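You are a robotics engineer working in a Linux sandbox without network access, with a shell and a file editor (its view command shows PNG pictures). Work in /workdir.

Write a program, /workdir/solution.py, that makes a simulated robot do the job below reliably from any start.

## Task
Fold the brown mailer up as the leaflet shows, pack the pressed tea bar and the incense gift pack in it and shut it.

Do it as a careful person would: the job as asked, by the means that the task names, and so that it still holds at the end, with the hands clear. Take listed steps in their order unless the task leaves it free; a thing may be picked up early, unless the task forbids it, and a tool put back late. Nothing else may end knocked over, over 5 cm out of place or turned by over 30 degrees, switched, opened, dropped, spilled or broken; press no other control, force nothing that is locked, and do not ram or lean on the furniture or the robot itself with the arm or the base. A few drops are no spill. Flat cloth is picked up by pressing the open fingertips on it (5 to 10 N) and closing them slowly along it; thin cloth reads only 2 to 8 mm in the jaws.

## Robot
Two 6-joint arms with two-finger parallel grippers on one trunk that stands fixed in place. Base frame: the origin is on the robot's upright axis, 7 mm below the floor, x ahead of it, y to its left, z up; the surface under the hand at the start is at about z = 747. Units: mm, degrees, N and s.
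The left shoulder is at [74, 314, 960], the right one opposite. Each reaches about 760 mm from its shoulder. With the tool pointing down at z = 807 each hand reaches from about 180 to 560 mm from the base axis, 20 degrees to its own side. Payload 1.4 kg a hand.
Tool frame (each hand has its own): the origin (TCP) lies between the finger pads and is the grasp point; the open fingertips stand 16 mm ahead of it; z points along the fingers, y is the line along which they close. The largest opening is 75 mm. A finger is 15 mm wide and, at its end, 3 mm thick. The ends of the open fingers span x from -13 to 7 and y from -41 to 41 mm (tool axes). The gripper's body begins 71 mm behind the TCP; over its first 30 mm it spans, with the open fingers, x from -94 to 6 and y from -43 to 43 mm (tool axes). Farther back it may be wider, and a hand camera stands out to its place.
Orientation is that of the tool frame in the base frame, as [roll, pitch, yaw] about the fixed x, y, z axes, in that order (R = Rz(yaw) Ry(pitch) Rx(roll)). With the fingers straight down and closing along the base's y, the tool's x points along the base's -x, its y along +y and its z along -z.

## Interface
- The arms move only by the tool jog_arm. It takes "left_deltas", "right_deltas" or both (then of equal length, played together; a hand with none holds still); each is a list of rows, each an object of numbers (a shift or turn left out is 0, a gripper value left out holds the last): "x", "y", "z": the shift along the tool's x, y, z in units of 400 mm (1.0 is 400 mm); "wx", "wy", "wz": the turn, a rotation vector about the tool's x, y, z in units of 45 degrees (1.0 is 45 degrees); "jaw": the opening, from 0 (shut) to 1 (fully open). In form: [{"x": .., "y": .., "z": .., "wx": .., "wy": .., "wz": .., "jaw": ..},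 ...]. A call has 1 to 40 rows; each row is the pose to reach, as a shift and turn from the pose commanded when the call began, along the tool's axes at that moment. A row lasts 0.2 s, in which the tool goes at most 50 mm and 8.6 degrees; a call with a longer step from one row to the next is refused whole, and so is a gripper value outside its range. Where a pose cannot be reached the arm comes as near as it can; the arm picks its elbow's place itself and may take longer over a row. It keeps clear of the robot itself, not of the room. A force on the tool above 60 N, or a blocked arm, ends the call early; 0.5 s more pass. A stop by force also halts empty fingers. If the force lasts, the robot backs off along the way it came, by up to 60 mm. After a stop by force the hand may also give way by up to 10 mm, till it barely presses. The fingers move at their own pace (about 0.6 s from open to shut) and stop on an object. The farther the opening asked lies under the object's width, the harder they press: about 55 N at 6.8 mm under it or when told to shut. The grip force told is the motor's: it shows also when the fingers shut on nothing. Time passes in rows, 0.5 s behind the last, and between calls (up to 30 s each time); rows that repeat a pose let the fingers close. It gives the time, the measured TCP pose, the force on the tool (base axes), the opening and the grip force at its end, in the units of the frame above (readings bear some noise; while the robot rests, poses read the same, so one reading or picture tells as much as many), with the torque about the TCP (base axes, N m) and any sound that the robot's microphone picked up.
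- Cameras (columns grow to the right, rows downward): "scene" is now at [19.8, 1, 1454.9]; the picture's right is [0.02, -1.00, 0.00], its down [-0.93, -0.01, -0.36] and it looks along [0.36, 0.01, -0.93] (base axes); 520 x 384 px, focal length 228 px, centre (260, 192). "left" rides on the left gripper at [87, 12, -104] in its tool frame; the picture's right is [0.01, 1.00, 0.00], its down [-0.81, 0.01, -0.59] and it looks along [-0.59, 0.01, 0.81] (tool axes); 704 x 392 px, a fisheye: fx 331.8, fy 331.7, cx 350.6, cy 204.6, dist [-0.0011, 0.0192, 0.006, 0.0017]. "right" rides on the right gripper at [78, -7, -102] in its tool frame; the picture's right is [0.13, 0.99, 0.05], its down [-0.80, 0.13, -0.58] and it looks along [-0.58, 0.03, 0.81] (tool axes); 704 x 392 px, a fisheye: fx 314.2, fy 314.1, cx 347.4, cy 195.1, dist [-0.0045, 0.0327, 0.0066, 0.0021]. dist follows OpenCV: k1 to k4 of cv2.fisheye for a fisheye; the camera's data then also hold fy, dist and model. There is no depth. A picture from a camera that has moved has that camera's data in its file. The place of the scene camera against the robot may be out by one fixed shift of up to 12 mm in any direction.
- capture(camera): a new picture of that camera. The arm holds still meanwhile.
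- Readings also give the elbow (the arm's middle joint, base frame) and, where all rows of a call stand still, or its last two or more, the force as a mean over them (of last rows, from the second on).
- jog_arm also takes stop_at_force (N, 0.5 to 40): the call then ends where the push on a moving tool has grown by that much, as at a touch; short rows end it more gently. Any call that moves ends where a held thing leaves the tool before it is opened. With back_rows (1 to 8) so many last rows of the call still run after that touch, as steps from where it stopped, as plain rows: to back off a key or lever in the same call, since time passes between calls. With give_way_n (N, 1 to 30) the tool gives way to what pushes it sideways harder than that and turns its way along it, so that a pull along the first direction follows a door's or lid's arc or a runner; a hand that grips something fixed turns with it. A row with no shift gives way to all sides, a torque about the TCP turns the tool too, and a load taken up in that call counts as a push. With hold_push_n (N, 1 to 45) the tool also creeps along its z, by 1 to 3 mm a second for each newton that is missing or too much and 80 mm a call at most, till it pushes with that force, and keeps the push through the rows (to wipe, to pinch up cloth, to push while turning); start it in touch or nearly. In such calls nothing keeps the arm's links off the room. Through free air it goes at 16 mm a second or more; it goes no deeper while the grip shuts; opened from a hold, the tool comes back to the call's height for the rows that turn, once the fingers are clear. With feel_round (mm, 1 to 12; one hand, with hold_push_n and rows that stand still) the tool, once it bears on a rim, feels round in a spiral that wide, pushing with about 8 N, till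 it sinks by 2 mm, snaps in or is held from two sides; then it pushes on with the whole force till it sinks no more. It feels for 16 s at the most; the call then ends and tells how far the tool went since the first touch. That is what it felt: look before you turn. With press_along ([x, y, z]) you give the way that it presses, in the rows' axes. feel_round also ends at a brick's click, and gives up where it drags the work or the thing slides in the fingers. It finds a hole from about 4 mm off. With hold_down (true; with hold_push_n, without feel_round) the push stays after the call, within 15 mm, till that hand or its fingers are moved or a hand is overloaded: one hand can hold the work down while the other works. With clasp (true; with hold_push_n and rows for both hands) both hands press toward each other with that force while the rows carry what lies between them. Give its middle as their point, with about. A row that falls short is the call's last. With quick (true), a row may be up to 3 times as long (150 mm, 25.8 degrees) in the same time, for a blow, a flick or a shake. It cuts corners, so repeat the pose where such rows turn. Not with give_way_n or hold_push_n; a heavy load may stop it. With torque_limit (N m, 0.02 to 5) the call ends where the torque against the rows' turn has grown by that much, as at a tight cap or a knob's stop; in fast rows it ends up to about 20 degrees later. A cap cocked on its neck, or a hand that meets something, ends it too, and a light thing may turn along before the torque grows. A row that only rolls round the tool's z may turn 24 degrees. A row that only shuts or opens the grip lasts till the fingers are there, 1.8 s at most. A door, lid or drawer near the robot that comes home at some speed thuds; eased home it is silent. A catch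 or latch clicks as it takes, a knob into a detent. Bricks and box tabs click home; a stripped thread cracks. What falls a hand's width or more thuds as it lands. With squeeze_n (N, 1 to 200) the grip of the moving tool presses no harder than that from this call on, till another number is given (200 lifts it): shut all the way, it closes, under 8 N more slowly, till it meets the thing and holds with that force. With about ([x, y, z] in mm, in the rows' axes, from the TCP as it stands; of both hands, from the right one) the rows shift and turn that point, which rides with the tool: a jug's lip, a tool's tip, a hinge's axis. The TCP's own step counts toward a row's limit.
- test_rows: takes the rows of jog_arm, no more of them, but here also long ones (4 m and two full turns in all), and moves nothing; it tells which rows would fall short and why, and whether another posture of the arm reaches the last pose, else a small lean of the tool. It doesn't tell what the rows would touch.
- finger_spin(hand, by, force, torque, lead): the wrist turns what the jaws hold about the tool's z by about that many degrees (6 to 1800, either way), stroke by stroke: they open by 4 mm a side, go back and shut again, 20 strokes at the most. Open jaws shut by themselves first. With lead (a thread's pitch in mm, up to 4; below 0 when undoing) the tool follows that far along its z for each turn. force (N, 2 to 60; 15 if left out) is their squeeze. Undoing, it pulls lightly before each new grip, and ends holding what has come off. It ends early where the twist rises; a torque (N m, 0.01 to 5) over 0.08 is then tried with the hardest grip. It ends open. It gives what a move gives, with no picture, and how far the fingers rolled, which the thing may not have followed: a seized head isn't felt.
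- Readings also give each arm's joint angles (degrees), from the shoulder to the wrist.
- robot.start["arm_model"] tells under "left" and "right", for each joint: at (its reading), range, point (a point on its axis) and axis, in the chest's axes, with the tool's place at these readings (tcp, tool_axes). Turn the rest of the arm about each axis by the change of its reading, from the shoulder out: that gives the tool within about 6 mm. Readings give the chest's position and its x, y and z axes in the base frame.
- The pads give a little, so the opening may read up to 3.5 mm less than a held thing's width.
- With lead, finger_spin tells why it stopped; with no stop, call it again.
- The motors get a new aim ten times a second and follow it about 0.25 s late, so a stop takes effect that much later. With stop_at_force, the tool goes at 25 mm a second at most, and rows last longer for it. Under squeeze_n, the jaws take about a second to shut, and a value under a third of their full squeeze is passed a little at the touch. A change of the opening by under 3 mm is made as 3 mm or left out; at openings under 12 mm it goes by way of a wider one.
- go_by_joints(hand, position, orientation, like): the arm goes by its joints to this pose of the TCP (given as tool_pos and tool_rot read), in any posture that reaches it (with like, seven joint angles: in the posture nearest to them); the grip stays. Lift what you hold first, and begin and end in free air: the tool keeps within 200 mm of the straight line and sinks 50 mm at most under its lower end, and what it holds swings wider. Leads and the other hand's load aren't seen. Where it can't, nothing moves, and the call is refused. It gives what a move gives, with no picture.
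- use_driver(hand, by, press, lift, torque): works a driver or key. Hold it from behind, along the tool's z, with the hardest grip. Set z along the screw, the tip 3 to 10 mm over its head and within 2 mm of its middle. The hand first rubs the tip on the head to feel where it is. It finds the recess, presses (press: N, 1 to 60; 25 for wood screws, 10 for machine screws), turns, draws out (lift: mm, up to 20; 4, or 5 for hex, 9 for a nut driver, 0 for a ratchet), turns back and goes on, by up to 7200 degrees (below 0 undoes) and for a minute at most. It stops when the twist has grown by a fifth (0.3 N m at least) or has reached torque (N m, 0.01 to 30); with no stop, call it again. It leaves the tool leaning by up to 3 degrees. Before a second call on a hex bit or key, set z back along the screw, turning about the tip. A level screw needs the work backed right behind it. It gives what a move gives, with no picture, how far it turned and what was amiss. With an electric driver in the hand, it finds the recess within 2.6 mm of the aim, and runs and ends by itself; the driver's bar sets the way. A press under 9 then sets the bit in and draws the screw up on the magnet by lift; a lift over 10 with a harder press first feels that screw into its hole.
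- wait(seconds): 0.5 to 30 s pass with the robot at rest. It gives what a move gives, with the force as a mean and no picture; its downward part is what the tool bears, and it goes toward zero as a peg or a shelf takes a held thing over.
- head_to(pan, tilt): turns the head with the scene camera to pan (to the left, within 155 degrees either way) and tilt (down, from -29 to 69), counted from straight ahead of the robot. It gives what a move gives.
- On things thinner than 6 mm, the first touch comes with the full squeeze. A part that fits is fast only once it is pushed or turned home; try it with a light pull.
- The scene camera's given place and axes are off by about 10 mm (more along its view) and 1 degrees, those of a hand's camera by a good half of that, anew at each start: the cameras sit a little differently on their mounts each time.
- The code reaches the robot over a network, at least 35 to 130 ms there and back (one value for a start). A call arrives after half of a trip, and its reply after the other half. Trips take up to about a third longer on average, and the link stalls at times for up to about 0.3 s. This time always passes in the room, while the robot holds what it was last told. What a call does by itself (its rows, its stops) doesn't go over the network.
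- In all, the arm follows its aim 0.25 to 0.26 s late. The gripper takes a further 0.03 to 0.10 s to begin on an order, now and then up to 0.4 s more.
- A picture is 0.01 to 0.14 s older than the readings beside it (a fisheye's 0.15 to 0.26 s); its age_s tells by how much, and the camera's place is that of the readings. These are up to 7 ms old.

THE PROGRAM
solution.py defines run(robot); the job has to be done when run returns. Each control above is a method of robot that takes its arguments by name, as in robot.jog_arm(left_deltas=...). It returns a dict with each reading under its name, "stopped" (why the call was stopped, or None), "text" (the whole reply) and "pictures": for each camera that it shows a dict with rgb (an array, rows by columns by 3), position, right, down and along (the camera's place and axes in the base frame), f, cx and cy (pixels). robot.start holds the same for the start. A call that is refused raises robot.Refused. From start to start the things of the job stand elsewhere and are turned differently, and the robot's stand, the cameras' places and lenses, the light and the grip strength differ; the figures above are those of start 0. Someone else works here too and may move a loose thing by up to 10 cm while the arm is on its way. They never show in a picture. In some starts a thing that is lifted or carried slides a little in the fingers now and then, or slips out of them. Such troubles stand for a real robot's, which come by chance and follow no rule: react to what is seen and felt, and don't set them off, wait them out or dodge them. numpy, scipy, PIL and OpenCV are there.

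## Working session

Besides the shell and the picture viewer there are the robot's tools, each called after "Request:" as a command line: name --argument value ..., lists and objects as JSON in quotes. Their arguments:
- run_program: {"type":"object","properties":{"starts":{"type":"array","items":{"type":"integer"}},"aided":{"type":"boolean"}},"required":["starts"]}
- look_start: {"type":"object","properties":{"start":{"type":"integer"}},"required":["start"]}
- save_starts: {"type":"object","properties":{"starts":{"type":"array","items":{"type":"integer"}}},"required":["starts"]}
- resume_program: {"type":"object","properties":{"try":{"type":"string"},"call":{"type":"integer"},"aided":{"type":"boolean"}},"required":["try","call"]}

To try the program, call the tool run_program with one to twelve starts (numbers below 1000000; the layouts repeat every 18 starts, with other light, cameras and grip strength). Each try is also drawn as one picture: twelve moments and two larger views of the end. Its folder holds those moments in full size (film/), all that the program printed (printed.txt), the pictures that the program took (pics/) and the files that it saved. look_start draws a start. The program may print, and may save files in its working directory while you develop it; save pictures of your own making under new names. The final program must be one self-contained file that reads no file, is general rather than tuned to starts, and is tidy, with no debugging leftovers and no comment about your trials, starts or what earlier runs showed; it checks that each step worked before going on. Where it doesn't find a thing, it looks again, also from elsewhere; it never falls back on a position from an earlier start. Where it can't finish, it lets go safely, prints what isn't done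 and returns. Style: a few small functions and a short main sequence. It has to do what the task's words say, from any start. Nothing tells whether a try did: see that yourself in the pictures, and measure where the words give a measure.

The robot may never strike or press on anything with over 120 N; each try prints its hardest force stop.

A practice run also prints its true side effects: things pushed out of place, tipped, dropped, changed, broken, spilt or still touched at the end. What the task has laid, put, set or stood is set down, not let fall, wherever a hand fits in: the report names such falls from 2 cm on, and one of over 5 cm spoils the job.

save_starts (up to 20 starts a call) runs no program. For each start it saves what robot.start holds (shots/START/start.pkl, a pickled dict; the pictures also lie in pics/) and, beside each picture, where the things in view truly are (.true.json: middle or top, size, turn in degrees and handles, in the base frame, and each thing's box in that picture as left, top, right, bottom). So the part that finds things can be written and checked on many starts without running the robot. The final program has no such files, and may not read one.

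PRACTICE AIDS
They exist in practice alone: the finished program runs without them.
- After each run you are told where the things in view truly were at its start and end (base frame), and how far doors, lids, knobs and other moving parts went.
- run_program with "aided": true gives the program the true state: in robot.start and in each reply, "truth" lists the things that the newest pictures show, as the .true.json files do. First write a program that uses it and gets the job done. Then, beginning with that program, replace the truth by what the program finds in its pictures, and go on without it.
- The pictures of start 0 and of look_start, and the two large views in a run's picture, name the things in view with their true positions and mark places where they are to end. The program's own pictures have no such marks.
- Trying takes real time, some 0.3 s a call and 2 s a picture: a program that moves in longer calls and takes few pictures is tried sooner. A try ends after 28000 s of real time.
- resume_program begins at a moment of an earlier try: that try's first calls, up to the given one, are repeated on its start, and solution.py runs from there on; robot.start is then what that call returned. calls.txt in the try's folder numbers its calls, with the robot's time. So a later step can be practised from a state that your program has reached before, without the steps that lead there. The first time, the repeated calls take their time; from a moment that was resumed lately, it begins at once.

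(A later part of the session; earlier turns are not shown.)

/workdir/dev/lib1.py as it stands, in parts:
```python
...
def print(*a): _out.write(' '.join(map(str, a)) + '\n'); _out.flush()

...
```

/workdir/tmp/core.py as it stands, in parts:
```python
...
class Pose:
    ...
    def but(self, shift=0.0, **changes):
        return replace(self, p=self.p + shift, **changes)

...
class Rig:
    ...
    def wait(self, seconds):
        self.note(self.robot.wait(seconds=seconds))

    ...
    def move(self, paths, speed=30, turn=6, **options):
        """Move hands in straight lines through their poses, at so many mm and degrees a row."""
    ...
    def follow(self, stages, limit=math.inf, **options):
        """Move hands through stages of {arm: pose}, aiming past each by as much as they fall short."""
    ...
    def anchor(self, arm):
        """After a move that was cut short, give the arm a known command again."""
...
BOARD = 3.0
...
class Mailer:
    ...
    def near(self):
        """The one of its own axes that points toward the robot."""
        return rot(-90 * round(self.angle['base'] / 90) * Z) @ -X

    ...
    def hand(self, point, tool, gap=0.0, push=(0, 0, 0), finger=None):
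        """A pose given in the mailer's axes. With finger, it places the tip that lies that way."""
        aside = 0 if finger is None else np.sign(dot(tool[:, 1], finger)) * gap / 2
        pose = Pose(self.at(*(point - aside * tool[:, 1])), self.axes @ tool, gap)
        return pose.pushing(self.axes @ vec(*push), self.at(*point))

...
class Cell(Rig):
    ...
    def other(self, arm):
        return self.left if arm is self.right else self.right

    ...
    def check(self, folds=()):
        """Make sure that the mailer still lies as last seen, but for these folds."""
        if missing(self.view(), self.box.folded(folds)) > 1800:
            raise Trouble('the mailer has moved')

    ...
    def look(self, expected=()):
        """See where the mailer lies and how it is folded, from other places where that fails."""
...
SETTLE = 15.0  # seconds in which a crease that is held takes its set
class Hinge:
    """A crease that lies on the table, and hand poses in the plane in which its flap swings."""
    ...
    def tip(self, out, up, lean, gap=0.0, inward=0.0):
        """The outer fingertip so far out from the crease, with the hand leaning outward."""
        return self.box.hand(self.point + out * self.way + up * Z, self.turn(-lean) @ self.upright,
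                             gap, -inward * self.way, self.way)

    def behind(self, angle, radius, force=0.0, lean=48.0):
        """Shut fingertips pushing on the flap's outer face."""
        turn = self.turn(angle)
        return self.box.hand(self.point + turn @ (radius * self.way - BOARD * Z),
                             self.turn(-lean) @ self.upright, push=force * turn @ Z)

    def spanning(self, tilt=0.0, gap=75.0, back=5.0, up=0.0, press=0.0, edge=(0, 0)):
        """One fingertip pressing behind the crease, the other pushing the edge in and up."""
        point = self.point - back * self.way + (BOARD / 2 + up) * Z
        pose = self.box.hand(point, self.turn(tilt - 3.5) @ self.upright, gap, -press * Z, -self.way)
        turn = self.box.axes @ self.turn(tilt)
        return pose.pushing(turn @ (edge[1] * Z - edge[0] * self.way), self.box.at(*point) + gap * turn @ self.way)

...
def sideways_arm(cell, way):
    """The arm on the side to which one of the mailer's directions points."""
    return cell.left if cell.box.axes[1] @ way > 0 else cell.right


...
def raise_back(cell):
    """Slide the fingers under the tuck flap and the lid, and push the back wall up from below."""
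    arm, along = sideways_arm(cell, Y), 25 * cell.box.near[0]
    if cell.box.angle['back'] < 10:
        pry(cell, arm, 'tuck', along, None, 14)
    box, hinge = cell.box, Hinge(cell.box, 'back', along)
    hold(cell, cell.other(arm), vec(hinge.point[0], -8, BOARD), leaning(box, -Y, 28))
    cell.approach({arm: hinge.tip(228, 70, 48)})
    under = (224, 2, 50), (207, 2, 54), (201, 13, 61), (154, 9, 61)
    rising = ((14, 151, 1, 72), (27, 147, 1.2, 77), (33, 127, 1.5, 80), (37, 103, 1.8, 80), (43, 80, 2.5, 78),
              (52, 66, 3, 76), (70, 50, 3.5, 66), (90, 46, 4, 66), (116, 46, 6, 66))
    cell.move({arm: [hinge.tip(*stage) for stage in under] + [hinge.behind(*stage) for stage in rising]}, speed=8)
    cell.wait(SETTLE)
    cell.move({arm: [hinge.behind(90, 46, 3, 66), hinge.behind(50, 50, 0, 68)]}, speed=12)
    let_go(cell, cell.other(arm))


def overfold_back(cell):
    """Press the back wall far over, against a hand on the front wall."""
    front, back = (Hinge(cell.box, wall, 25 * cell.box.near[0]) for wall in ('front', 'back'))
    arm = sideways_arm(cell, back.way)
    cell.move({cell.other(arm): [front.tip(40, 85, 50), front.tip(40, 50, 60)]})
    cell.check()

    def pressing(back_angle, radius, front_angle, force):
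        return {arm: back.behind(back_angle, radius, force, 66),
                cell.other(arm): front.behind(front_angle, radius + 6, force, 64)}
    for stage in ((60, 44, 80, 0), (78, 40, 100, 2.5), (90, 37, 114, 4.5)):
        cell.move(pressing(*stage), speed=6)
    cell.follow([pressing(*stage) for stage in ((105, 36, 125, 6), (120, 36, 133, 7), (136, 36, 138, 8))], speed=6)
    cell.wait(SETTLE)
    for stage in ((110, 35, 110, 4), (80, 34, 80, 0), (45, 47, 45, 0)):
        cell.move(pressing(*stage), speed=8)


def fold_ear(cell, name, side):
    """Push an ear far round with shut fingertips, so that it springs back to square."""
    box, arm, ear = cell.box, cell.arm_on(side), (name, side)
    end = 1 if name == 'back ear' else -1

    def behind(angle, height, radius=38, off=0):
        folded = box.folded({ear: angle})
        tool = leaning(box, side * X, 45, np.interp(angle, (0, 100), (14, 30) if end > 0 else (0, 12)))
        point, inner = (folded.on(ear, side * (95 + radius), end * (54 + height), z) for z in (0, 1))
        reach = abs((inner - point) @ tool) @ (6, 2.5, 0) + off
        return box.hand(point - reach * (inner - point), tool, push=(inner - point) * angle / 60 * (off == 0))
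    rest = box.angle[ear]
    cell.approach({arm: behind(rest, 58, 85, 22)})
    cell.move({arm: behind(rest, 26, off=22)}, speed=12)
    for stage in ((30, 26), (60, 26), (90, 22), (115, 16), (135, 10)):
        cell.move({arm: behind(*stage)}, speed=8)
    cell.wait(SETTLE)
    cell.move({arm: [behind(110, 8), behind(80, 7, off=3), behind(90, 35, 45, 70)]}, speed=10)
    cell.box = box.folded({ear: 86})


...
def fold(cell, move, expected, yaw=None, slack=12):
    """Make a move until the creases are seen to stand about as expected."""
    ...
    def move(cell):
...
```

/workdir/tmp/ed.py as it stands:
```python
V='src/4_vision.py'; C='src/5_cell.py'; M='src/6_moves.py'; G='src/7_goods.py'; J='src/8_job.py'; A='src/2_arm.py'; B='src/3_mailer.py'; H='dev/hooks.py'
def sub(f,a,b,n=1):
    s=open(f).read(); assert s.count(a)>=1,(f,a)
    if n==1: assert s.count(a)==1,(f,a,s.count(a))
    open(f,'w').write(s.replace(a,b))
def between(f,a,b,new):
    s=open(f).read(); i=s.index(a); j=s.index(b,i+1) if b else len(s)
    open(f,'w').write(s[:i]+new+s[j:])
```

```bash
cd /workdir && ./a 084_start15 266 304 | grep -v "^ *pic" | cut -c1-200; echo; grep -A22 "> overfold_back" runs/084_start6/all.txt | sed 's/  */ /g;s/\[ /[/g' | cut -c1-170
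```

```text
267 r[-26.7 -8.7 3.1] F[0 0 2] g0.0/42 | F=77
268 r[-27.4 -13.4 -1.5] F[0 2 19] g0.0/42 | 
269 l[-24.2 283.5 70.1] F[1 -1 0] g0.0/42 | 
271 l[-24.1 120.9 55.9] F[2 4 -4] g0.0/42 | Lid=7 B=40 Tk=23
272 l[-24.2 43.1 28.2] F[-2 7 1] g0.0/42 | B=96 Lid=0 M(384, -19, 749, -1, 0)
273 | B=103
274 l[-24.7 86.9 35.4] F[-1 0 0] g0.0/42 | B=56
275 r[-25.5 -51.8 104.3] F[0 0 -1] g0.0/42 | M(384, -16, 749, -1, 0)
276 l[-25. 199.8 79.2] F[-1 -2 1] g0.0/42 r[-24.9 -200.3 99.8] F[-3 0 2] g0.0/42 | 
277 l[8. 300.1 150. ] F[1 1 -1] g74.8/0 r[11.4 -260. 150.4] F[-1 0 -1] g75.1/0 | 
 look 280 pics 78 (531, [0, 1068, 0]) [375.1 -15.7] -1 err [-8.9 0.3] 0.2 | true F=77 B=55 Tk=23
> overfold_back @280
281 r[-24.9 -93.7 52.5] F[2 0 1] g0.0/42 | 
283 l[-26.4 95.8 42.4] F[0 1 1] g6.1/0 r[-27.1 -69.6 46. ] F[1 -1 0] g0.0/42 | B=55 M(382, -18, 749, -5, 0)
284 l[-25.8 79.9 34.5] F[1 1 0] g0.0/42 r[-27. -68.5 46.5] F[1 -1 0] g0.0/43 | F=78 B=56 M(389, -23, 755, -1, 6)
285 l[-29.8 64. 39.4] F[2 0 -2] g0.0/42 r[-26.7 -49. 45.3] F[2 0 0] g0.0/43 | F=88 B=60 M(393, -7, 784, -1, 9)
286 l[-28. 56.8 37.3] F[1 5 2] g0.0/43 r[-25.4 -42.9 34.4] F[0 -4 0] g0.0/42 | B=57 F=80 Ro=1 M(400, -12, 786, 1, 10)
287 l[-30.9 46.5 30.3] F[-1 4 2] g0.0/42 r[-25.9 -37.1 23. ] F[1 -5 0] g0.0/43 | B=60 M(402, -17, 784, 1, 9)
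288 l[-25.3 43.4 37.6] F[0 0 -2] g0.0/42 r[-27.3 -30.8 34.2] F[0 0 0] g0.0/42 | B=62 M(405, -18, 798, -3, 10)
289 l[-23.5 45.4 38.7] F[-2 0 0] g0.0/42 r[-25.5 -30. 38.8] F[1 0 -2] g0.0/42 | B=63 M(408, -18, 802, -4, 10)
290 l[-23.1 41.7 25.8] F[0 2 2] g0.0/42 r[-24.1 -29.1 27.7] F[0 -2 0] g0.0/42 | B=65 M(409, -19, 793, -3, 12)
291 l[-29. 40.8 30.1] F[2 1 -3] g0.0/43 r[-29.8 -28.7 31.3] F[0 -1 -1] g0.0/42 | B=66 M(404, -19, 795, -3, 13)
292 l[-22.5 38.1 35.4] F[-1 2 -2] g0.0/42 r[-23.7 -26.4 35. ] F[-2 -2 -2] g0.0/42 | B=68 M(411, -22, 802, -3, 15)
293 l[-23.5 33.7 17.4] F[-1 1 0] g0.0/43 r[-25.6 -28.1 25.8] F[1 -2 0] g0.0/43 | B=73 M(409, -25, 791, -4, 19)
294 l[-29.4 33.4 23.6] F[1 2 -2] g0.0/43 r[-25.2 -24.5 27.2] F[-2 -3 1] g0.0/43 | B=76 M(407, -23, 794, -1, 19)
295 l[-26.5 30. 24.4] F[-2 2 1] g0.0/43 r[-23.7 -24.1 27.4] F[-1 -2 0] g0.0/42 | B=76 M(410, -26, 798, -2, 20)
296 | 
297 l[-31. 41.9 29.9] F[0 0 1] g0.0/42 r[-30.9 -41.2 34.8] F[-1 0 0] g0.0/42 | B=63 M(407, -34, 794, -4, 16)
298 l[-29.5 64.2 32.1] F[0 -1 -1] g0.0/42 r[-24.6 -64.7 37.6] F[0 1 -2] g0.0/42 | B=62 M(410, -50, 781, -4, 22)
299 l[-24.9 89.3 31. ] F[-1 -1 -1] g0.0/42 r[-24.4 -93.7 35.4] F[-1 1 0] g0.0/42 | B=56 M(412, -76, 774, -4, 27)
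300 l[-26.5 200.3 79.9] F[-1 -1 1] g0.0/42 r[-24.6 -201.7 77. ] F[0 0 0] g0.0/42 | B=54 M(413, -55, 794, -4, 54)
301 l[7.2 300.1 151.6] F[1 0 -1] g74.8/0 r[14.7 -258.7 150.9] F[0 -1 0] g74.5/0 | M(413, -53, 793, -4, 54)
 NO ESTIMATE 304 82

> overfold_back @213
214 l[22.5 -95.4 51. ] F[0 0 0] g0.0/40 | 
216 l[27. -67.9 48.4] F[0 -1 0] g0.0/40 r[24.4 89.1 41.7] F[0 1 1] g2.9/0 | 
217 l[26.6 -66. 48.2] F[-1 0 1] g0.0/40 r[28.3 78.5 35.6] F[-1 1 1] g0.0/40 | M(374, 41, 745, -179, 1)
218 l[26.9 -48.2 46.9] F[0 -2 3] g0.0/40 r[28.5 63.6 39.2] F[1 1 1] g0.0/40 | B=79 F=102 M(374, 43, 744, -180, 0)
219 l[27.3 -37.7 40. ] F[0 -3 2] g0.0/40 r[25.5 53.2 41.7] F[0 3 1] g0.0/40 | B=94 F=118
220 l[27.5 -30.3 35.7] F[-1 -2 3] g0.0/40 r[24.7 43.4 37. ] F[1 4 2] g0.0/40 | B=108 F=129
221 l[28. -29.9 36.4] F[2 -1 3] g0.0/40 r[27. 44.7 36.4] F[-1 2 -1] g0.0/40 | B=106
222 l[27.7 -31.1 37. ] F[1 -2 2] g0.0/40 r[26.9 47.8 34.9] F[1 2 0] g0.0/40 | B=101 F=127
223 l[25.2 -29.2 32.2] F[3 -1 5] g0.0/40 r[21.6 42.9 29.3] F[2 4 4] g0.0/40 | B=110 F=135 M(376, 45, 744, -180, 0)
224 l[25.2 -28.5 32.9] F[1 -4 2] g0.0/40 r[24. 41. 30.8] F[-3 4 0] g0.0/40 | B=113
225 l[24.9 -28.6 32.7] F[1 -3 2] g0.0/40 r[26.6 40. 31.5] F[-1 6 0] g0.0/40 | B=114 Rfe=-2 Lfe=-2
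226 l[25.5 -27.6 31.1] F[2 -5 5] g0.0/40 r[26.2 31.8 25.5] F[2 5 4] g0.0/40 | B=133 F=137 Rfe=-3 Lfe=-3
227 | 
228 l[27.4 -39.8 42.1] F[-3 0 -1] g0.0/40 r[31.4 42.7 33.4] F[0 2 -1] g0.0/40 | B=108 F=115 Rfe=-1 Lfe=-1 M(375, 45, 744, -179, 0)
229 l[24. -64.4 40.1] F[1 0 2] g0.0/40 r[27.8 63.2 33.2] F[-2 -2 -1] g0.0/40 | B=77 F=85
230 l[25.1 -93.2 36.1] F[2 1 1] g0.0/40 r[26.7 89. 32.1] F[2 -1 -1] g0.0/40 | F=82
231 l[22.7 -201.6 76.6] F[2 1 0] g0.0/40 r[27. 198. 75.9] F[-1 1 0] g0.0/40 | 
232 l[-10.5 -261.5 149.6] F[-2 0 0] g75.0/0 r[-7. 300.1 150. ] F[0 1 -1] g74.8/0 | 
 look 235 pics 65 (543, [0, 0, 2330]) [381.2 43.6] 181 err [6.2 -1.4] -0.3 | true F=82 B=77
236 | 
MARK back 236
== fold in the ears t 524.8
```

View /workdir/runs/084_start15/film.png

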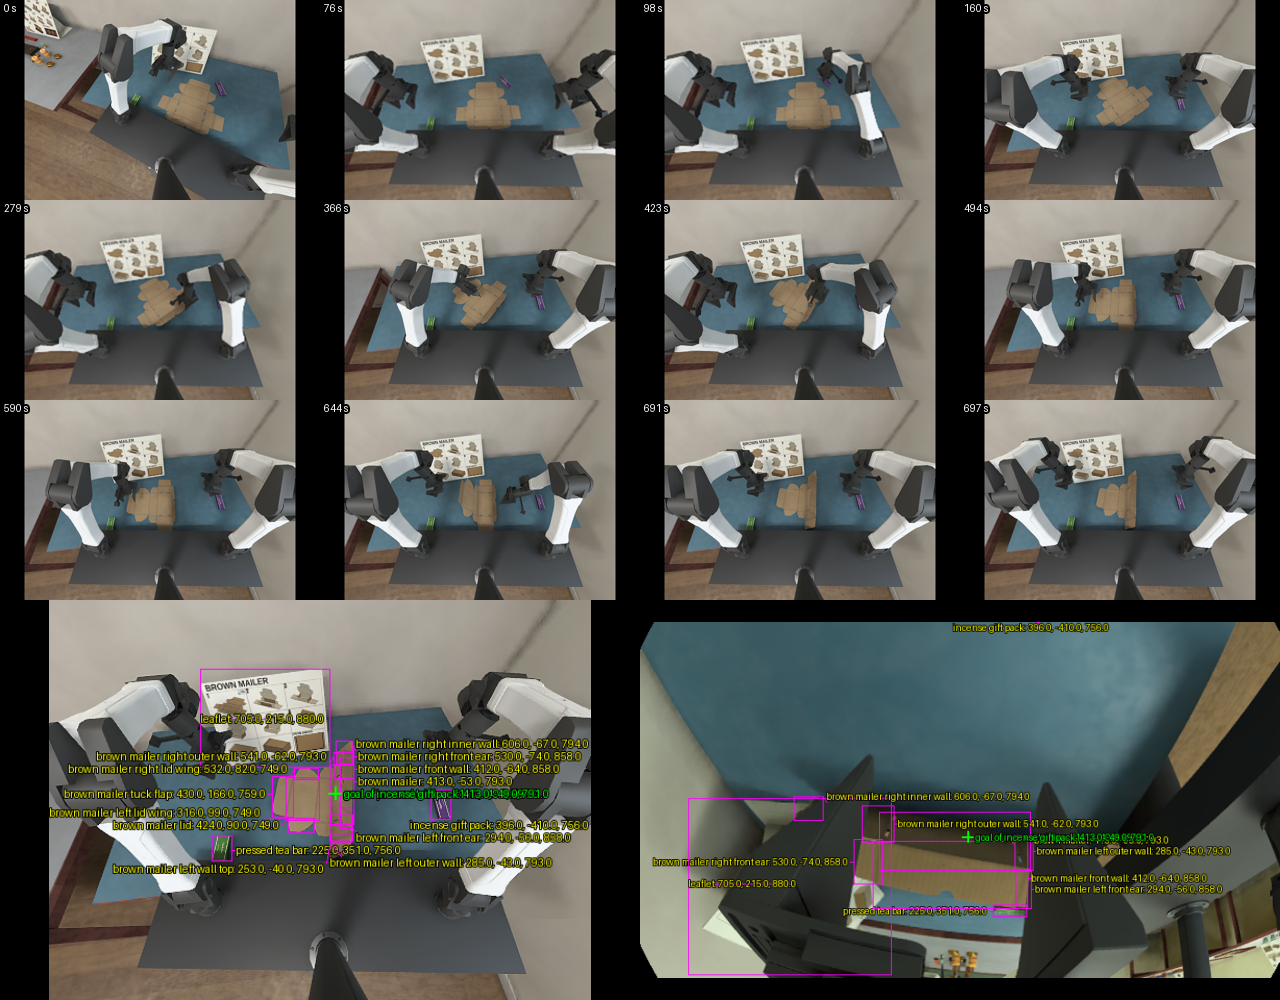

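```bash
cd /workdir && cat > tmp/ob.py <<'EOF'
import sys,re,glob
for pat in sys.argv[1:]:
  for d in sorted(glob.glob('/workdir/runs/'+pat+'_*')):
    try: L=open(d+'/all.txt').read().split('\n')
    except: continue
    A={};o=[];mode=None
    for l in L:
        if re.match(r'\d+ ',l): A|={k:float(v) for k,v in re.findall(r'(\w+)=(-?[\d.]+)',l)}
        m=re.search(r'M\((\d+), (-?\d+), (\d+), (-?\d+), (\d+)',l)
        if m: A['z']=int(m[3]);A['t']=int(m[5])
        if l.startswith('> raise_back'): mode='r';mx=0;tip=''
        elif l.startswith('> overfold_back'): mode='o';mx=0;z0=A.get('z',0);ts=[];o.append('| %d/%d'%(A.get('F',0),A.get('B',0)))
        elif 'look' in l and mode:
            o.append(('Bmax %d %s'%(mx,tip)) if mode=='r' else 'tilt '+' '.join(ts[1:5])+' max %d -> %d/%d'%(mx,A.get('F',0),A.get('B',0)));mode=None
        elif mode and re.match(r'\d+ ',l):
            if mode=='r' and A.get('B',0)>85 and not tip: tip=re.sub(r' +',' ',l[4:].split(' g')[0])
            mx=max(mx,A.get('B',0))
            if mode=='o' and 'F[' in l: ts.append('%d'%A.get('t',0))
    if o: print(d[14:].replace('_start',' ').ljust(7),' '.join(o)[:170])
EOF
python3 tmp/ob.py 080 084 070
```

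```text
080 102 Bmax 113 l[-23.2 40. 42.3] F[0 9 3] | 78/63 tilt 0 2 0 0 max 132 -> 83/76
080 103 Bmax 111 r[21.9 39. 41.9] F[0 7 2] | 78/61 tilt 0 0 0 0 max 133 -> 82/77
080 105 Bmax 111 l[-23.8 39.7 39.2] F[0 7 3] | 76/61 tilt 0 0 0 0 max 129 -> 82/74
080 106 Bmax 113 l[-23.4 38.3 42.5] F[-1 7 3] | 77/62 tilt 0 1 0 0 max 132 -> 83/76
080 90  Bmax 110 l[-23.8 39.2 39.6] F[0 8 3] | 78/60 tilt 0 2 0 0 max 130 -> 83/74
080 91  Bmax 108 l[-24.3 39. 36.8] F[-1 7 2] | 77/59 tilt 0 8 0 0 max 124 -> 83/70 | 83/70 tilt 0 0 0 0 max 133 -> 83/77
080 92  Bmax 114 r[19.4 38.9 44.7] F[0 6 3] | 78/63 tilt 0 0 0 0 max 130 -> 83/74
080 93  Bmax 112 r[22.6 40.3 42.5] F[2 7 4] | 77/62 tilt 0 0 0 0 max 132 -> 83/76
080 95  Bmax 112 r[23. 40.2 40.7] F[2 8 4] | 77/61 tilt 0 0 0 0 max 131 -> 84/75
080 97  Bmax 102 l[-26. 39.3 32.9] F[-1 6 2] | 77/55 tilt 2 7 4 12 max 121 -> 83/68 | 83/68 tilt 0 0 0 0 max 132 -> 83/76
084 10  Bmax 112 r[21.4 39.8 40.9] F[1 7 5] | 78/62 tilt 0 0 0 0 max 130 -> 84/75
084 107 Bmax 112 l[-22.9 39.4 41.6] F[-1 7 4] | 77/62 tilt 1 1 0 0 max 126 -> 82/72
084 110 Bmax 112 r[21.6 39.4 43.1] F[1 7 4] | 78/62 tilt 0 0 0 0 max 130 -> 83/74
084 111 Bmax 112 r[23.1 39.8 41.4] F[1 8 4] | 78/61 tilt 0 0 0 0 max 126 -> 83/72
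084 12  Bmax 112 l[-25.3 41.2 40.5] F[-1 7 5] | 77/62 tilt 0 1 0 0 max 135 -> 83/78
084 15  Bmax 103 l[-24.2 43.1 28.2] F[-2 7 1] | 77/56 tilt 0 6 9 10 max 76 -> 80/54
084 39  Bmax 113 r[23.1 39.6 41.5] F[2 9 4] | 77/62 tilt 0 0 0 0 max 135 -> 84/78
084 40  Bmax 111 l[-25.8 39.8 39.4] F[-1 6 4] | 78/61 tilt 0 3 0 0 max 125 -> 83/71
084 6   Bmax 113 r[21.2 40. 42. ] F[-1 8 2] | 78/62 tilt 0 1 0 0 max 133 -> 82/77
084 97  Bmax 110 l[-25.7 38.3 38.6] F[1 7 2] | 76/60 tilt 0 0 0 0 max 124 -> 84/70 | 84/70 tilt 0 0 0 0 max 131 -> 84/76
070 36  Bmax 108 l[-23.2 37.3 37.6] F[1 5 2] | 77/59 tilt 0 2 0 0 max 126 -> 83/71
070 37  Bmax 108 l[-26. 37.4 35.9] F[-2 5 3] | 77/59 tilt 1 0 0 0 max 127 -> 83/72
070 38  Bmax 2  Bmax 113 r[23.2 39.6 41.5] F[0 8 4] | 76/62 tilt 2 2 0 0 max 134 -> 82/78
070 39  Bmax 73  Bmax 115 r[24.1 39.4 40.6] F[2 7 3] | 78/64 tilt 0 0 0 0 max 136 -> 85/79
070 40  Bmax 72  Bmax 114 l[-26.8 38.5 40.4] F[-1 7 4] | 79/63 tilt 0 0 0 0 max 129 -> 83/74
070 41  Bmax 106 r[24. 37.4 36.2] F[-1 5 2] | 78/57 tilt 0 7 0 0 max 126 -> 84/72
070 42  Bmax 114 r[22.6 40. 42.2] F[2 8 5] | 77/63 tilt 0 0 0 0 max 135 -> 84/78
070 43  Bmax 88 l[-24.2 42.9 31.6] F[0 7 1] | 76/46 tilt 0 0 1 0 max 125 -> 84/71 | 84/71 tilt 0 0 0 0 max 133 -> 84/77
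070 44  Bmax 114 r[21.3 39.7 43.6] F[0 8 4] | 78/63 tilt 0 1 0 0 max 137 -> 84/80
070 45  Bmax 101 r[23.5 40.7 34.1] F[1 5 1] | 78/54 tilt 0 0 0 0 max 126 -> 84/71
```

```bash
cd /workdir && cat > tmp/e1.py <<'EOF'
exec(open('tmp/ed.py').read())
between(M,'    def behind(self, angle','    def spanning(','''    def behind(self, angle, radius, force=0.0, lean=48.0, gap=0.0):
        """The outer fingertip pushing on the flap's outer face."""
        turn = self.turn(angle)
        return self.box.hand(self.point + turn @ (radius * self.way - BOARD * Z),
                             self.turn(-lean) @ self.upright, gap, force * turn @ Z, self.way)

''')
between(M,'def overfold_back(','def fold_ear(','''def overfold_back(cell):
    """Press the back wall far over, against a hand on the front wall.

    That hand forks the wall's edge at first, or the mailer would ride up between the fingers.
    """
    front, back = (Hinge(cell.box, wall, 25 * cell.box.near[0]) for wall in ('front', 'back'))
    arm = sideways_arm(cell, back.way)
    cell.move({cell.other(arm): [front.tip(50, 90, 50, 15), front.tip(40, 72, 50, 15)], arm: arm.aim.but(gap=0)})
    cell.check()

    def pressing(back_angle, radius, front_angle, force, lean=64, gap=0):
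        return {arm: back.behind(back_angle, radius, force, 66),
                cell.other(arm): front.behind(front_angle, min(radius + 6, 46), force, lean, gap)}
    for stage in ((58, 48, 80, 0, 50, 15), (78, 44, 100, 2.5, 50, 15), (90, 39, 114, 4.5, 60, 15)):
        cell.move(pressing(*stage), speed=6)
    cell.follow([pressing(*stage) for stage in ((105, 36, 125, 6), (120, 36, 133, 7), (136, 36, 138, 8))], speed=6)
    cell.wait(SETTLE)
    for stage in ((110, 35, 110, 4), (80, 34, 80, 0), (45, 47, 45, 0)):
        cell.move(pressing(*stage), speed=8)


''')
sub(M,'''              (52, 66, 3, 76), (70, 50, 3.5, 66), (90, 46, 4, 66), (116, 46, 6, 66))
    cell.move({arm: [hinge.tip(*stage) for stage in under] + [hinge.behind(*stage) for stage in rising]}, speed=8)
''','''              (52, 66, 3, 76), (70, 50, 3.5, 66), (90, 46, 4, 66))
    cell.move({arm: [hinge.tip(*stage) for stage in under] + [hinge.behind(*stage) for stage in rising]}, speed=8)
    cell.follow([{arm: hinge.behind(115, 46, 6, 66)}], speed=8)
''')
EOF
python3 tmp/e1.py && cat > dev/t23.py <<'EOF'
def trial(c):
    for a in c.arms: c.anchor(a)
    c.look({'back':55,'tuck':22})
    sideways=0
    fold(c, overfold_back, {'front': 86, 'back': 79}, sideways, slack=7)
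EOF
./mk t23 084_start15 side; grep -n "^28[01] " runs/084_start15/calls.txt | cut -c1-100
```

```text
resume 084_start15 225
280:280 639.6 s capture
281:281 644.4 s jog_arm
```

Request:
resume_program --try "084_start15" --call 280 --aided true

```text
start 15: the program ran to its end; ended at 871 s after 115 calls; force stops 0; side effects: none; picture: runs/085_start15/film.png
truly, at the start (base frame, mm): brown mailer middle [311.0, -31.0, 749.0], turned -88.0 degrees; pressed tea bar middle [225.0, 351.0, 756.0], turned -180.0 degrees; brown mailer inside top [315.0, -31.0, 750.0], turned -88.0 degrees; incense gift pack middle [577.0, -173.0, 756.0], turned 33.0 degrees; brown mailer left inner wall middle [303.0, 162.0, 749.0], turned to 0.0 degrees (shut 90.0, open 0.0); brown mailer left wall top middle [304.0, 130.0, 749.0], turned to 0.0 degrees (shut 90.0, open 0.0); brown mailer left outer wall middle [306.0, 97.0, 749.0], turned to -0.0 degrees (shut 90.0, open 0.0); brown mailer left back ear middle [388.0, 91.0, 749.0], turned to 0.0 degrees (shut 90.0, open 0.0); brown mailer left front ear middle [224.0, 84.0, 749.0], turned to -0.0 degrees (shut 90.0, open 0.0); brown mailer left lid wing middle [472.0, 84.0, 749.0], turned to 0.0 degrees (shut 90.0, open 0.0); brown mailer right inner wall middle [318.0, -224.0, 749.0], turned to 0.0 degrees (shut 90.0, open 0.0); brown mailer back wall middle [394.0, -28.0, 749.0], turned to -0.0 degrees (shut 90.0, open 0.0); brown mailer lid middle [476.0, -24.0, 749.0], turned to -0.0 degrees (shut 90.0, open 0.0); brown mailer right wall top middle [317.0, -192.0, 749.0], turned to 0.0 degrees (shut 90.0, open 0.0); brown mailer front wall middle [228.0, -34.0, 749.0], turned to 0.0 degrees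 (shut 90.0, open 0.0); brown mailer right outer wall middle [316.0, -159.0, 749.0], turned to -0.0 degrees (shut 90.0, open 0.0)
truly, at the end (base frame, mm): brown mailer middle [385.0, -69.0, 749.0], turned 0.0 degrees; pressed tea bar middle [225.0, 351.0, 756.0], turned -180.0 degrees; brown mailer inside top [385.0, -65.0, 750.0], turned 0.0 degrees; incense gift pack middle [396.0, -410.0, 756.0], turned 0.0 degrees; brown mailer tuck flap middle [386.0, 51.0, 925.0], turned to 22.8 degrees (shut 90.0, open 0.0); brown mailer lid middle [386.0, 30.0, 851.0], turned to -0.1 degrees (shut 90.0, open 0.0); brown mailer front wall middle [385.0, -124.0, 778.0], turned to 87.8 degrees (shut 90.0, open 0.0); brown mailer right lid wing middle [494.0, 29.0, 852.0], turned to 0.1 degrees (shut 90.0, open 0.0); brown mailer left lid wing middle [277.0, 30.0, 852.0], turned to 0.4 degrees (shut 90.0, open 0.0); brown mailer right front ear middle [503.0, -129.0, 777.0], turned to -11.0 degrees (shut 90.0, open 0.0); brown mailer left front ear middle [267.0, -128.0, 777.0], turned to -11.0 degrees (shut 90.0, open 0.0); brown mailer back wall middle [386.0, -3.0, 776.0], turned to 66.5 degrees (shut 90.0, open 0.0); brown mailer right back ear middle [504.0, -4.0, 775.0], turned to 0.1 degrees (shut 90.0, open 0.0); brown mailer left back ear middle [267.0, -3.0, 775.0], turned to 0.1 degrees (shut 90.0, open 0.0); leaflet middle [705.0, 215.0, 880.0], turned -79.0 degrees; brown mailer right outer wall middle [513.0, -70.0, 749.0], turned to 0.0 degrees (shut 90.0, open 0.0)
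truly, parts that move: brown mailer left inner wall turns from 90 (shut) to 0 (open) degrees: 0 at the start, -0.1 to 0 on the way, -0.1 at the end; brown mailer left wall top turns from 90 (shut) to 0 (open) degrees: 0 at the start, -0.1 to 0.1 on the way, -0 at the end; brown mailer left outer wall turns from 90 (shut) to 0 (open) degrees: -0 at the start, -0 to 1.2 on the way, 0 at the end; brown mailer left back ear turns from 90 (shut) to 0 (open) degrees: 0 at the start, 0 to 0.1 on the way, 0.1 at the end; brown mailer left front ear turns from 90 (shut) to 0 (open) degrees: -0 at the start, -24.6 to -0 on the way, -11 at the end; brown mailer left lid wing turns from 90 (shut) to 0 (open) degrees: 0 at the start, 0 to 0.4 on the way, 0.4 at the end; brown mailer right inner wall turns from 90 (shut) to 0 (open) degrees: 0 at the start, 0 to 0 on the way, 0 at the end; brown mailer back wall turns from 90 (shut) to 0 (open) degrees: -0 at the start, -0 to 118.8 on the way, 66.5 at the end
```

```bash
cd /workdir && ./a 085_start15 225 290 | grep -v "^ *pic" | cut -c1-180; tail -5 runs/085_start15/out.txt | cut -c1-200
```

```text
227 | 
228 | 
229 l[7.6 300.7 149.6] F[-1 1 0] g74.8/0 r[10.7 -259.9 150.7] F[-1 0 -1] g75.1/0 | 
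 look 232 pics 0 (529, [0, 1135, 0]) [375.5 -16.7] -1 err [-8.5 -0.7] 0.2 Rfe=4 | true F=77 B=55 Tk=23
> overfold_back @232
233 l[8.3 298.2 149. ] F[-2 0 -1] g0.0/42 r[-24.6 -88.1 76.1] F[1 0 1] g15.1/0 | 
235 l[-25.4 87.6 40.5] F[1 1 1] g0.0/42 r[-29.1 -62.3 49.8] F[-1 -1 1] g15.1/0 | M(384, -17, 749, -2, 0)
236 l[-26.3 82.3 37.6] F[0 1 1] g0.0/42 r[-28.5 -61.8 49.2] F[0 -2 1] g15.1/0 | B=56 F=78 M(384, -18, 749, -1, 0)
237 l[-28.5 65. 43. ] F[-1 1 0] g0.0/43 r[-25. -43.1 51. ] F[-2 -3 1] g15.1/1 | B=65 F=105 M(384, -13, 760, -1, 11)
238 l[-28.7 56. 38.6] F[0 4 0] g0.0/42 r[-25.8 -34.6 50.2] F[0 -3 2] g15.1/0 | B=59 F=121 M(383, -12, 770, -1, 22)
239 l[-29.6 49.6 24.3] F[-1 4 1] g0.0/43 r[-27.6 -32.1 40.3] F[-1 -2 5] g0.0/40 | F=136 B=58 Lfe=-2 Lo=1 Rfe=-2 M(382, -20, 762, 0, 14)
240 l[-25.7 49.4 30.7] F[1 6 -4] g0.0/42 r[-24.1 -31.6 40.6] F[-2 -5 6] g0.0/40 | F=137 Lfe=-5 Rfe=-5 M(386, -20, 765, 0, 17)
241 l[-22.8 48.3 35.5] F[-1 5 -4] g0.0/42 r[-23.1 -32. 40.8] F[-1 -4 7] g0.0/41 | F=138 Lfe=-7 Rfe=-7 M(387, -20, 767, 0, 19)
242 l[-22.6 46.9 20.3] F[2 7 -2] g0.0/42 r[-22.9 -30.8 34.1] F[1 -7 8] g0.0/40 | F=140 B=57 Lfe=-11 Rfe=-11 M(385, -19, 761, 0, 13)
243 l[-23. 45.8 19.4] F[1 8 -4] g0.0/42 r[-23.8 -29.7 33. ] F[1 -9 7] g0.0/41 | F=142 Lfe=-15 Rfe=-15 M(385, -20, 760, 0, 12)
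244 l[-26. 44.7 13.8] F[1 10 -2] g0.0/42 r[-25. -29.3 31.6] F[2 -9 6] g0.0/40 | F=144 M(383, -21, 758, 1, 9)
245 l[-26.5 42.4 2.3] F[-2 17 2] g0.0/42 r[-25.3 -29.2 27.6] F[0 -13 9] g0.0/40 | F=145 Lfe=-17 Rfe=-17 M(383, -23, 752, 1, 4)
246 l[-27.1 41.4 3.1] F[-3 16 4] g0.0/43 r[-24.8 -27.8 29.9] F[0 -12 6] g0.0/40 | 
247 l[-27.7 40.6 3.4] F[-2 13 0] g0.0/42 r[-24.8 -25.9 31.1] F[1 -11 7] g0.0/41 | Lfe=-18 Rfe=-18
248 | F=147 Lfe=-25 Rfe=-25
249 l[-33.4 45.5 23.1] F[0 0 -1] g0.0/42 r[-27.4 -37.3 44.9] F[0 -1 0] g0.0/40 | F=130 Lfe=-11 Rfe=-11 M(378, -18, 762, 3, 14)
250 l[-29.3 64.6 31.8] F[-1 -1 -2] g0.0/43 r[-21.5 -63.1 40.5] F[0 0 -1] g0.0/40 | F=88 M(378, -1, 767, -1, 19)
251 l[-24.4 88.9 32.6] F[0 0 -1] g0.0/43 r[-25.2 -87.8 31.4] F[-2 1 1] g0.0/40 | M(379, 20, 767, -6, 19)
252 l[-25.7 200.6 78. ] F[-1 -1 0] g0.0/42 r[-22. -202.3 78.6] F[-2 1 0] g0.0/40 | B=54 M(376, 13, 749, -3, 0)
253 l[5.3 299.6 153.7] F[0 1 -1] g75.1/0 r[13.7 -259.8 150.1] F[0 0 -1] g75.1/0 | 
 look 256 pics 4 (603, [0, 790, 0]) [368.6 7. ] -2 err [-7.4 -6. ] 0.9 F=8 B=-5 Rfe=18 Ri=-4 Lfe=5 Lbe=-6 | true F=87 B=54 Rfe=-11 Lfe=-11
carry right [-25, -1] 3
257 l[3.7 276.4 155. ] F[0 1 0] g75.1/0 | 
258 l[-133.5 387.3 215.5] F[2 0 0] g75.1/0 | 
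259 r[-20. -200.6 82.6] F[-1 -1 1] g69.9/0 | 
260 r[-26.1 -50.8 82.5] F[-2 -2 1] g69.9/0 | 
262 r[-25.8 -54.2 18.2] F[1 2 1] g2.0/55 | F=90 M(375, 7, 749, -2, 0)
263 r[-19.6 -105.7 20. ] F[2 1 -2] g2.0/55 | F=89 M(377, -44, 750, 0, 1)
264 r[-26.3 -53.2 82.9] F[0 -1 -2] g60.6/0 | F=88 M(377, -45, 749, 0, 0)
265 l[-122.7 444.8 215.5] F[1 -1 1] g75.1/0 r[-24.2 -199.6 79.3] F[1 0 -2] g60.6/0 | 
266 l[12.9 299.9 148.8] F[-1 0 0] g75.1/0 r[10.3 -259.7 151.6] F[0 0 -1] g75.1/0 | 
 look 269 pics 8 (526, [0, 865, 0]) [368.2 -46.8] 0 err [-8.8 -1.8] 0.4 Rfe=25 Ro=5 Ri=-5 | true 
> overfold_back @269
270 l[19.6 300.5 148.9] F[-1 1 -2] g0.0/43 r[-26.6 -87.2 80.7] F[0 -1 1] g15.1/0 | 
272 l[-24.8 93.1 44.2] F[1 0 0] g0.0/43 r[-27.4 -61.5 51.9] F[0 0 1] g15.1/0 | B=53 M(374, -52, 749, -2, 0)
273 l[-25.4 83.5 39.3] F[1 0 1] g0.0/42 r[-28.4 -60.3 51.6] F[0 -1 0] g15.1/0 | M(375, -53, 749, -2, 0)
274 l[-24.3 64.6 45.3] F[-1 2 1] g0.0/42 r[-29.1 -44.1 53.3] F[1 -2 -1] g15.1/0 | B=63 F=106 M(378, -44, 761, 0, 13)
275 l[-24.1 55.7 41.5] F[0 3 2] g0.0/42 r[-28.2 -33.3 49.2] F[1 -2 2] g15.1/0 | F=128 M(378, -47, 766, 0, 18)
276 l[-26.1 46.1 31. ] F[0 4 2] g0.0/42 r[-29. -30.9 33.6] F[-2 -3 4] g0.0/42 | B=82 F=141 Lo=0 M(377, -62, 749, 0, 0)
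277 l[-25.9 45.6 37.3] F[-1 1 -2] g0.0/42 r[-26.5 -30.6 36.8] F[-2 -1 0] g0.0/41 | F=139 M(380, -62, 749, 1, 0)
278 l[-27. 43.7 23.4] F[-1 5 0] g0.0/42 r[-22.2 -29. 34.5] F[-1 -3 4] g0.0/42 | B=87 F=142 M(382, -61, 749, 1, 0)
279 l[-26.4 41.6 29.2] F[0 4 -1] g0.0/42 r[-23.4 -28.8 35. ] F[1 -4 4] g0.0/42 | B=89 Lfe=-13 Rfe=-13
280 l[-23.3 38.6 35.3] F[0 4 -1] g0.0/42 r[-23.5 -28.5 34.9] F[1 -4 5] g0.0/41 | B=95 F=142 Lfe=-13 Rfe=-13
281 l[-25.4 34.8 22.7] F[-1 6 3] g0.0/43 r[-23.9 -26.2 32.8] F[1 -5 8] g0.0/42 | B=108 F=144 Lfe=-15 Rfe=-15 M(382, -60, 749, 1, 0)
282 l[-26.2 32.6 26.2] F[-2 7 0] g0.0/42 r[-23.8 -25.8 32.9] F[0 -7 9] g0.0/41 | B=111 Lfe=-16 Rfe=-16
283 l[-24.7 30.7 27.4] F[0 6 1] g0.0/42 r[-23.8 -25.7 33. ] F[0 -7 9] g0.0/42 | B=114 Lfe=-16 Rfe=-16
284 | F=146 Lfe=-22 Rfe=-22
285 l[-31.2 44.7 28.5] F[0 0 2] g0.0/42 r[-27.2 -37.5 44.5] F[-1 0 0] g0.0/41 | B=78 F=132 Lfe=-11 Rfe=-11 M(378, -64, 749, 1, 0)
286 l[-26.9 64. 32.5] F[0 0 -2] g0.0/42 r[-25.4 -63.4 41.2] F[-1 0 2] g0.0/41 | B=65 F=93 M(379, -55, 749, 0, 0)
287 l[-26.5 89.5 32.8] F[1 0 -1] g0.0/42 r[-25.7 -87.8 31.8] F[-1 1 1] g0.0/42 | F=88 B=63
288 l[-23. 200.5 76.7] F[-2 0 0] g0.0/42 r[-22.3 -199.3 78.2] F[-2 1 1] g0.0/42 | 
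289 l[11.3 301.7 150.5] F[-1 0 -1] g74.8/0 r[9.3 -258.1 148.9] F[1 -1 1] g75.1/0 | 
 look 292 pics 12 (494, [0, 1627, 0]) [370.4 -55.1] 0 err [-8.6 -0.1] 0.3 Rfe=29 Ro=4 Ri=-4 | true B=63
> overfold_back @292
> overfold_back @292
  look 316 pics 16 (491, [0, 1719, 0]) [371.6 -62.2] -0 err [-9.4 -0.2] -0.1 Rfe=31 | true B=65
> overfold_back @316
  look 340 pics 20 (547, [0, 1762, 0]) [377.6 -69.1] -0 err [-7.4 -0.1] -0.2 Tk=6 Rfe=34 Lw=6 | true B=66
END 340 | true F=88 B=66 Tk=23 Rfe=-11 Lfe=-11
```

```bash
cd /workdir && cat > tmp/e1.py <<'EOF'
exec(open('tmp/ed.py').read())
between(M,'    def behind(self, angle','    def spanning(','''    def behind(self, angle, radius, force=0.0, lean=48.0):
        """Shut fingertips pushing on the flap's outer face."""
        turn = self.turn(angle)
        return self.box.hand(self.point + turn @ (radius * self.way - BOARD * Z),
                             self.turn(-lean) @ self.upright, push=force * turn @ Z)

''')
between(M,'def overfold_back(','def fold_ear(','''def overfold_back(cell):
    """Press the back wall far over, against a hand on the front wall.

    That hand lets go first: a mailer that has ridden up between the fingers then lands on its base.
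    """
    front, back = (Hinge(cell.box, wall, 25 * cell.box.near[0]) for wall in ('front', 'back'))
    arm, helper = sideways_arm(cell, back.way), sideways_arm(cell, front.way)
    cell.move({helper: [front.tip(40, 85, 50), front.tip(40, 50, 60)], arm: arm.aim.but(gap=0)})
    cell.check()

    def pressing(back_angle, radius, front_angle, force):
        return {arm: back.behind(back_angle, radius, force, 66),
                helper: front.behind(front_angle, radius + 6, force, 64)}
    for stage in ((58, 44, 80, 0), (78, 40, 100, 2.5), (90, 37, 114, 4.5)):
        cell.move(pressing(*stage), speed=6)
    cell.follow([pressing(*stage) for stage in ((105, 36, 125, 6), (120, 36, 133, 7), (136, 36, 138, 8))], speed=6)
    cell.wait(SETTLE)
    for stage in ((110, 35, 110, 4), (92, 35, 60, 0), (92, 47, 20, 0), (45, 47, 20, 0)):
        cell.move(pressing(*stage), speed=8)


''')
EOF
python3 tmp/e1.py && ./mk t23 084_start15 side
```

```text
resume 084_start15 225
```

Request:
resume_program --try "084_start15" --call 280 --aided true

```text
start 15: the program ran to its end; ended at 933 s after 146 calls; force stops 0; side effects: none; picture: runs/086_start15/film.png
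truly, at the start (base frame, mm): brown mailer middle [311.0, -31.0, 749.0], turned -88.0 degrees; pressed tea bar middle [225.0, 351.0, 756.0], turned -180.0 degrees; brown mailer inside top [315.0, -31.0, 750.0], turned -88.0 degrees; incense gift pack middle [577.0, -173.0, 756.0], turned 33.0 degrees; brown mailer left inner wall middle [303.0, 162.0, 749.0], turned to 0.0 degrees (shut 90.0, open 0.0); brown mailer left wall top middle [304.0, 130.0, 749.0], turned to 0.0 degrees (shut 90.0, open 0.0); brown mailer left outer wall middle [306.0, 97.0, 749.0], turned to -0.0 degrees (shut 90.0, open 0.0); brown mailer left back ear middle [388.0, 91.0, 749.0], turned to 0.0 degrees (shut 90.0, open 0.0); brown mailer left front ear middle [224.0, 84.0, 749.0], turned to -0.0 degrees (shut 90.0, open 0.0); brown mailer left lid wing middle [472.0, 84.0, 749.0], turned to 0.0 degrees (shut 90.0, open 0.0); brown mailer right inner wall middle [318.0, -224.0, 749.0], turned to 0.0 degrees (shut 90.0, open 0.0); brown mailer back wall middle [394.0, -28.0, 749.0], turned to -0.0 degrees (shut 90.0, open 0.0); brown mailer lid middle [476.0, -24.0, 749.0], turned to -0.0 degrees (shut 90.0, open 0.0); brown mailer right wall top middle [317.0, -192.0, 749.0], turned to 0.0 degrees (shut 90.0, open 0.0); brown mailer front wall middle [228.0, -34.0, 749.0], turned to 0.0 degrees (shut 90.0, open 0.0); brown mailer right outer wall middle [316.0, -159.0, 749.0], turned to -0.0 degrees (shut 90.0, open 0.0)
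truly, at the end (base frame, mm): brown mailer middle [390.0, -74.0, 749.0], turned 2.0 degrees; pressed tea bar middle [225.0, 351.0, 756.0], turned -180.0 degrees; brown mailer inside top [390.0, -70.0, 750.0], turned 2.0 degrees; incense gift pack middle [396.0, -410.0, 756.0], turned 0.0 degrees; brown mailer tuck flap middle [385.0, 76.0, 910.0], turned to 22.7 degrees (shut 90.0, open 0.0); brown mailer front wall middle [392.0, -129.0, 778.0], turned to 87.5 degrees (shut 90.0, open 0.0); brown mailer lid middle [386.0, 42.0, 841.0], turned to 0.4 degrees (shut 90.0, open 0.0); brown mailer left front ear middle [274.0, -138.0, 777.0], turned to -9.8 degrees (shut 90.0, open 0.0); brown mailer right lid wing middle [495.0, 46.0, 842.0], turned to 0.1 degrees (shut 90.0, open 0.0); brown mailer right front ear middle [511.0, -129.0, 777.0], turned to -9.8 degrees (shut 90.0, open 0.0); brown mailer left lid wing middle [278.0, 38.0, 842.0], turned to 0.4 degrees (shut 90.0, open 0.0); brown mailer back wall middle [388.0, -4.0, 774.0], turned to 55.8 degrees (shut 90.0, open 0.0); brown mailer left outer wall middle [262.0, -79.0, 749.0], turned to 0.0 degrees (shut 90.0, open 0.0); brown mailer right outer wall middle [518.0, -70.0, 749.0], turned to 0.0 degrees (shut 90.0, open 0.0); brown mailer right back ear middle [506.0, 0.0, 772.0], turned to 0.1 degrees (shut 90.0, open 0.0); leaflet middle [705.0, 215.0, 880.0], turned -79.0 degrees
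truly, parts that move: brown mailer left inner wall turns from 90 (shut) to 0 (open) degrees: 0 at the start, -0.1 to 0 on the way, -0 at the end; brown mailer left wall top turns from 90 (shut) to 0 (open) degrees: 0 at the start, -0.2 to 0.1 on the way, 0 at the end; brown mailer left outer wall turns from 90 (shut) to 0 (open) degrees: -0 at the start, -1.7 to 0.2 on the way, 0 at the end; brown mailer left back ear turns from 90 (shut) to 0 (open) degrees: 0 at the start, 0 to 0.1 on the way, 0.1 at the end; brown mailer left front ear turns from 90 (shut) to 0 (open) degrees: -0 at the start, -23.4 to -0 on the way, -9.8 at the end; brown mailer left lid wing turns from 90 (shut) to 0 (open) degrees: 0 at the start, 0 to 0.4 on the way, 0.4 at the end; brown mailer right inner wall turns from 90 (shut) to 0 (open) degrees: 0 at the start, 0 to 0.5 on the way, 0.5 at the end; brown mailer back wall turns from 90 (shut) to 0 (open) degrees: -0 at the start, -0 to 72.3 on the way, 55.8 at the end
```

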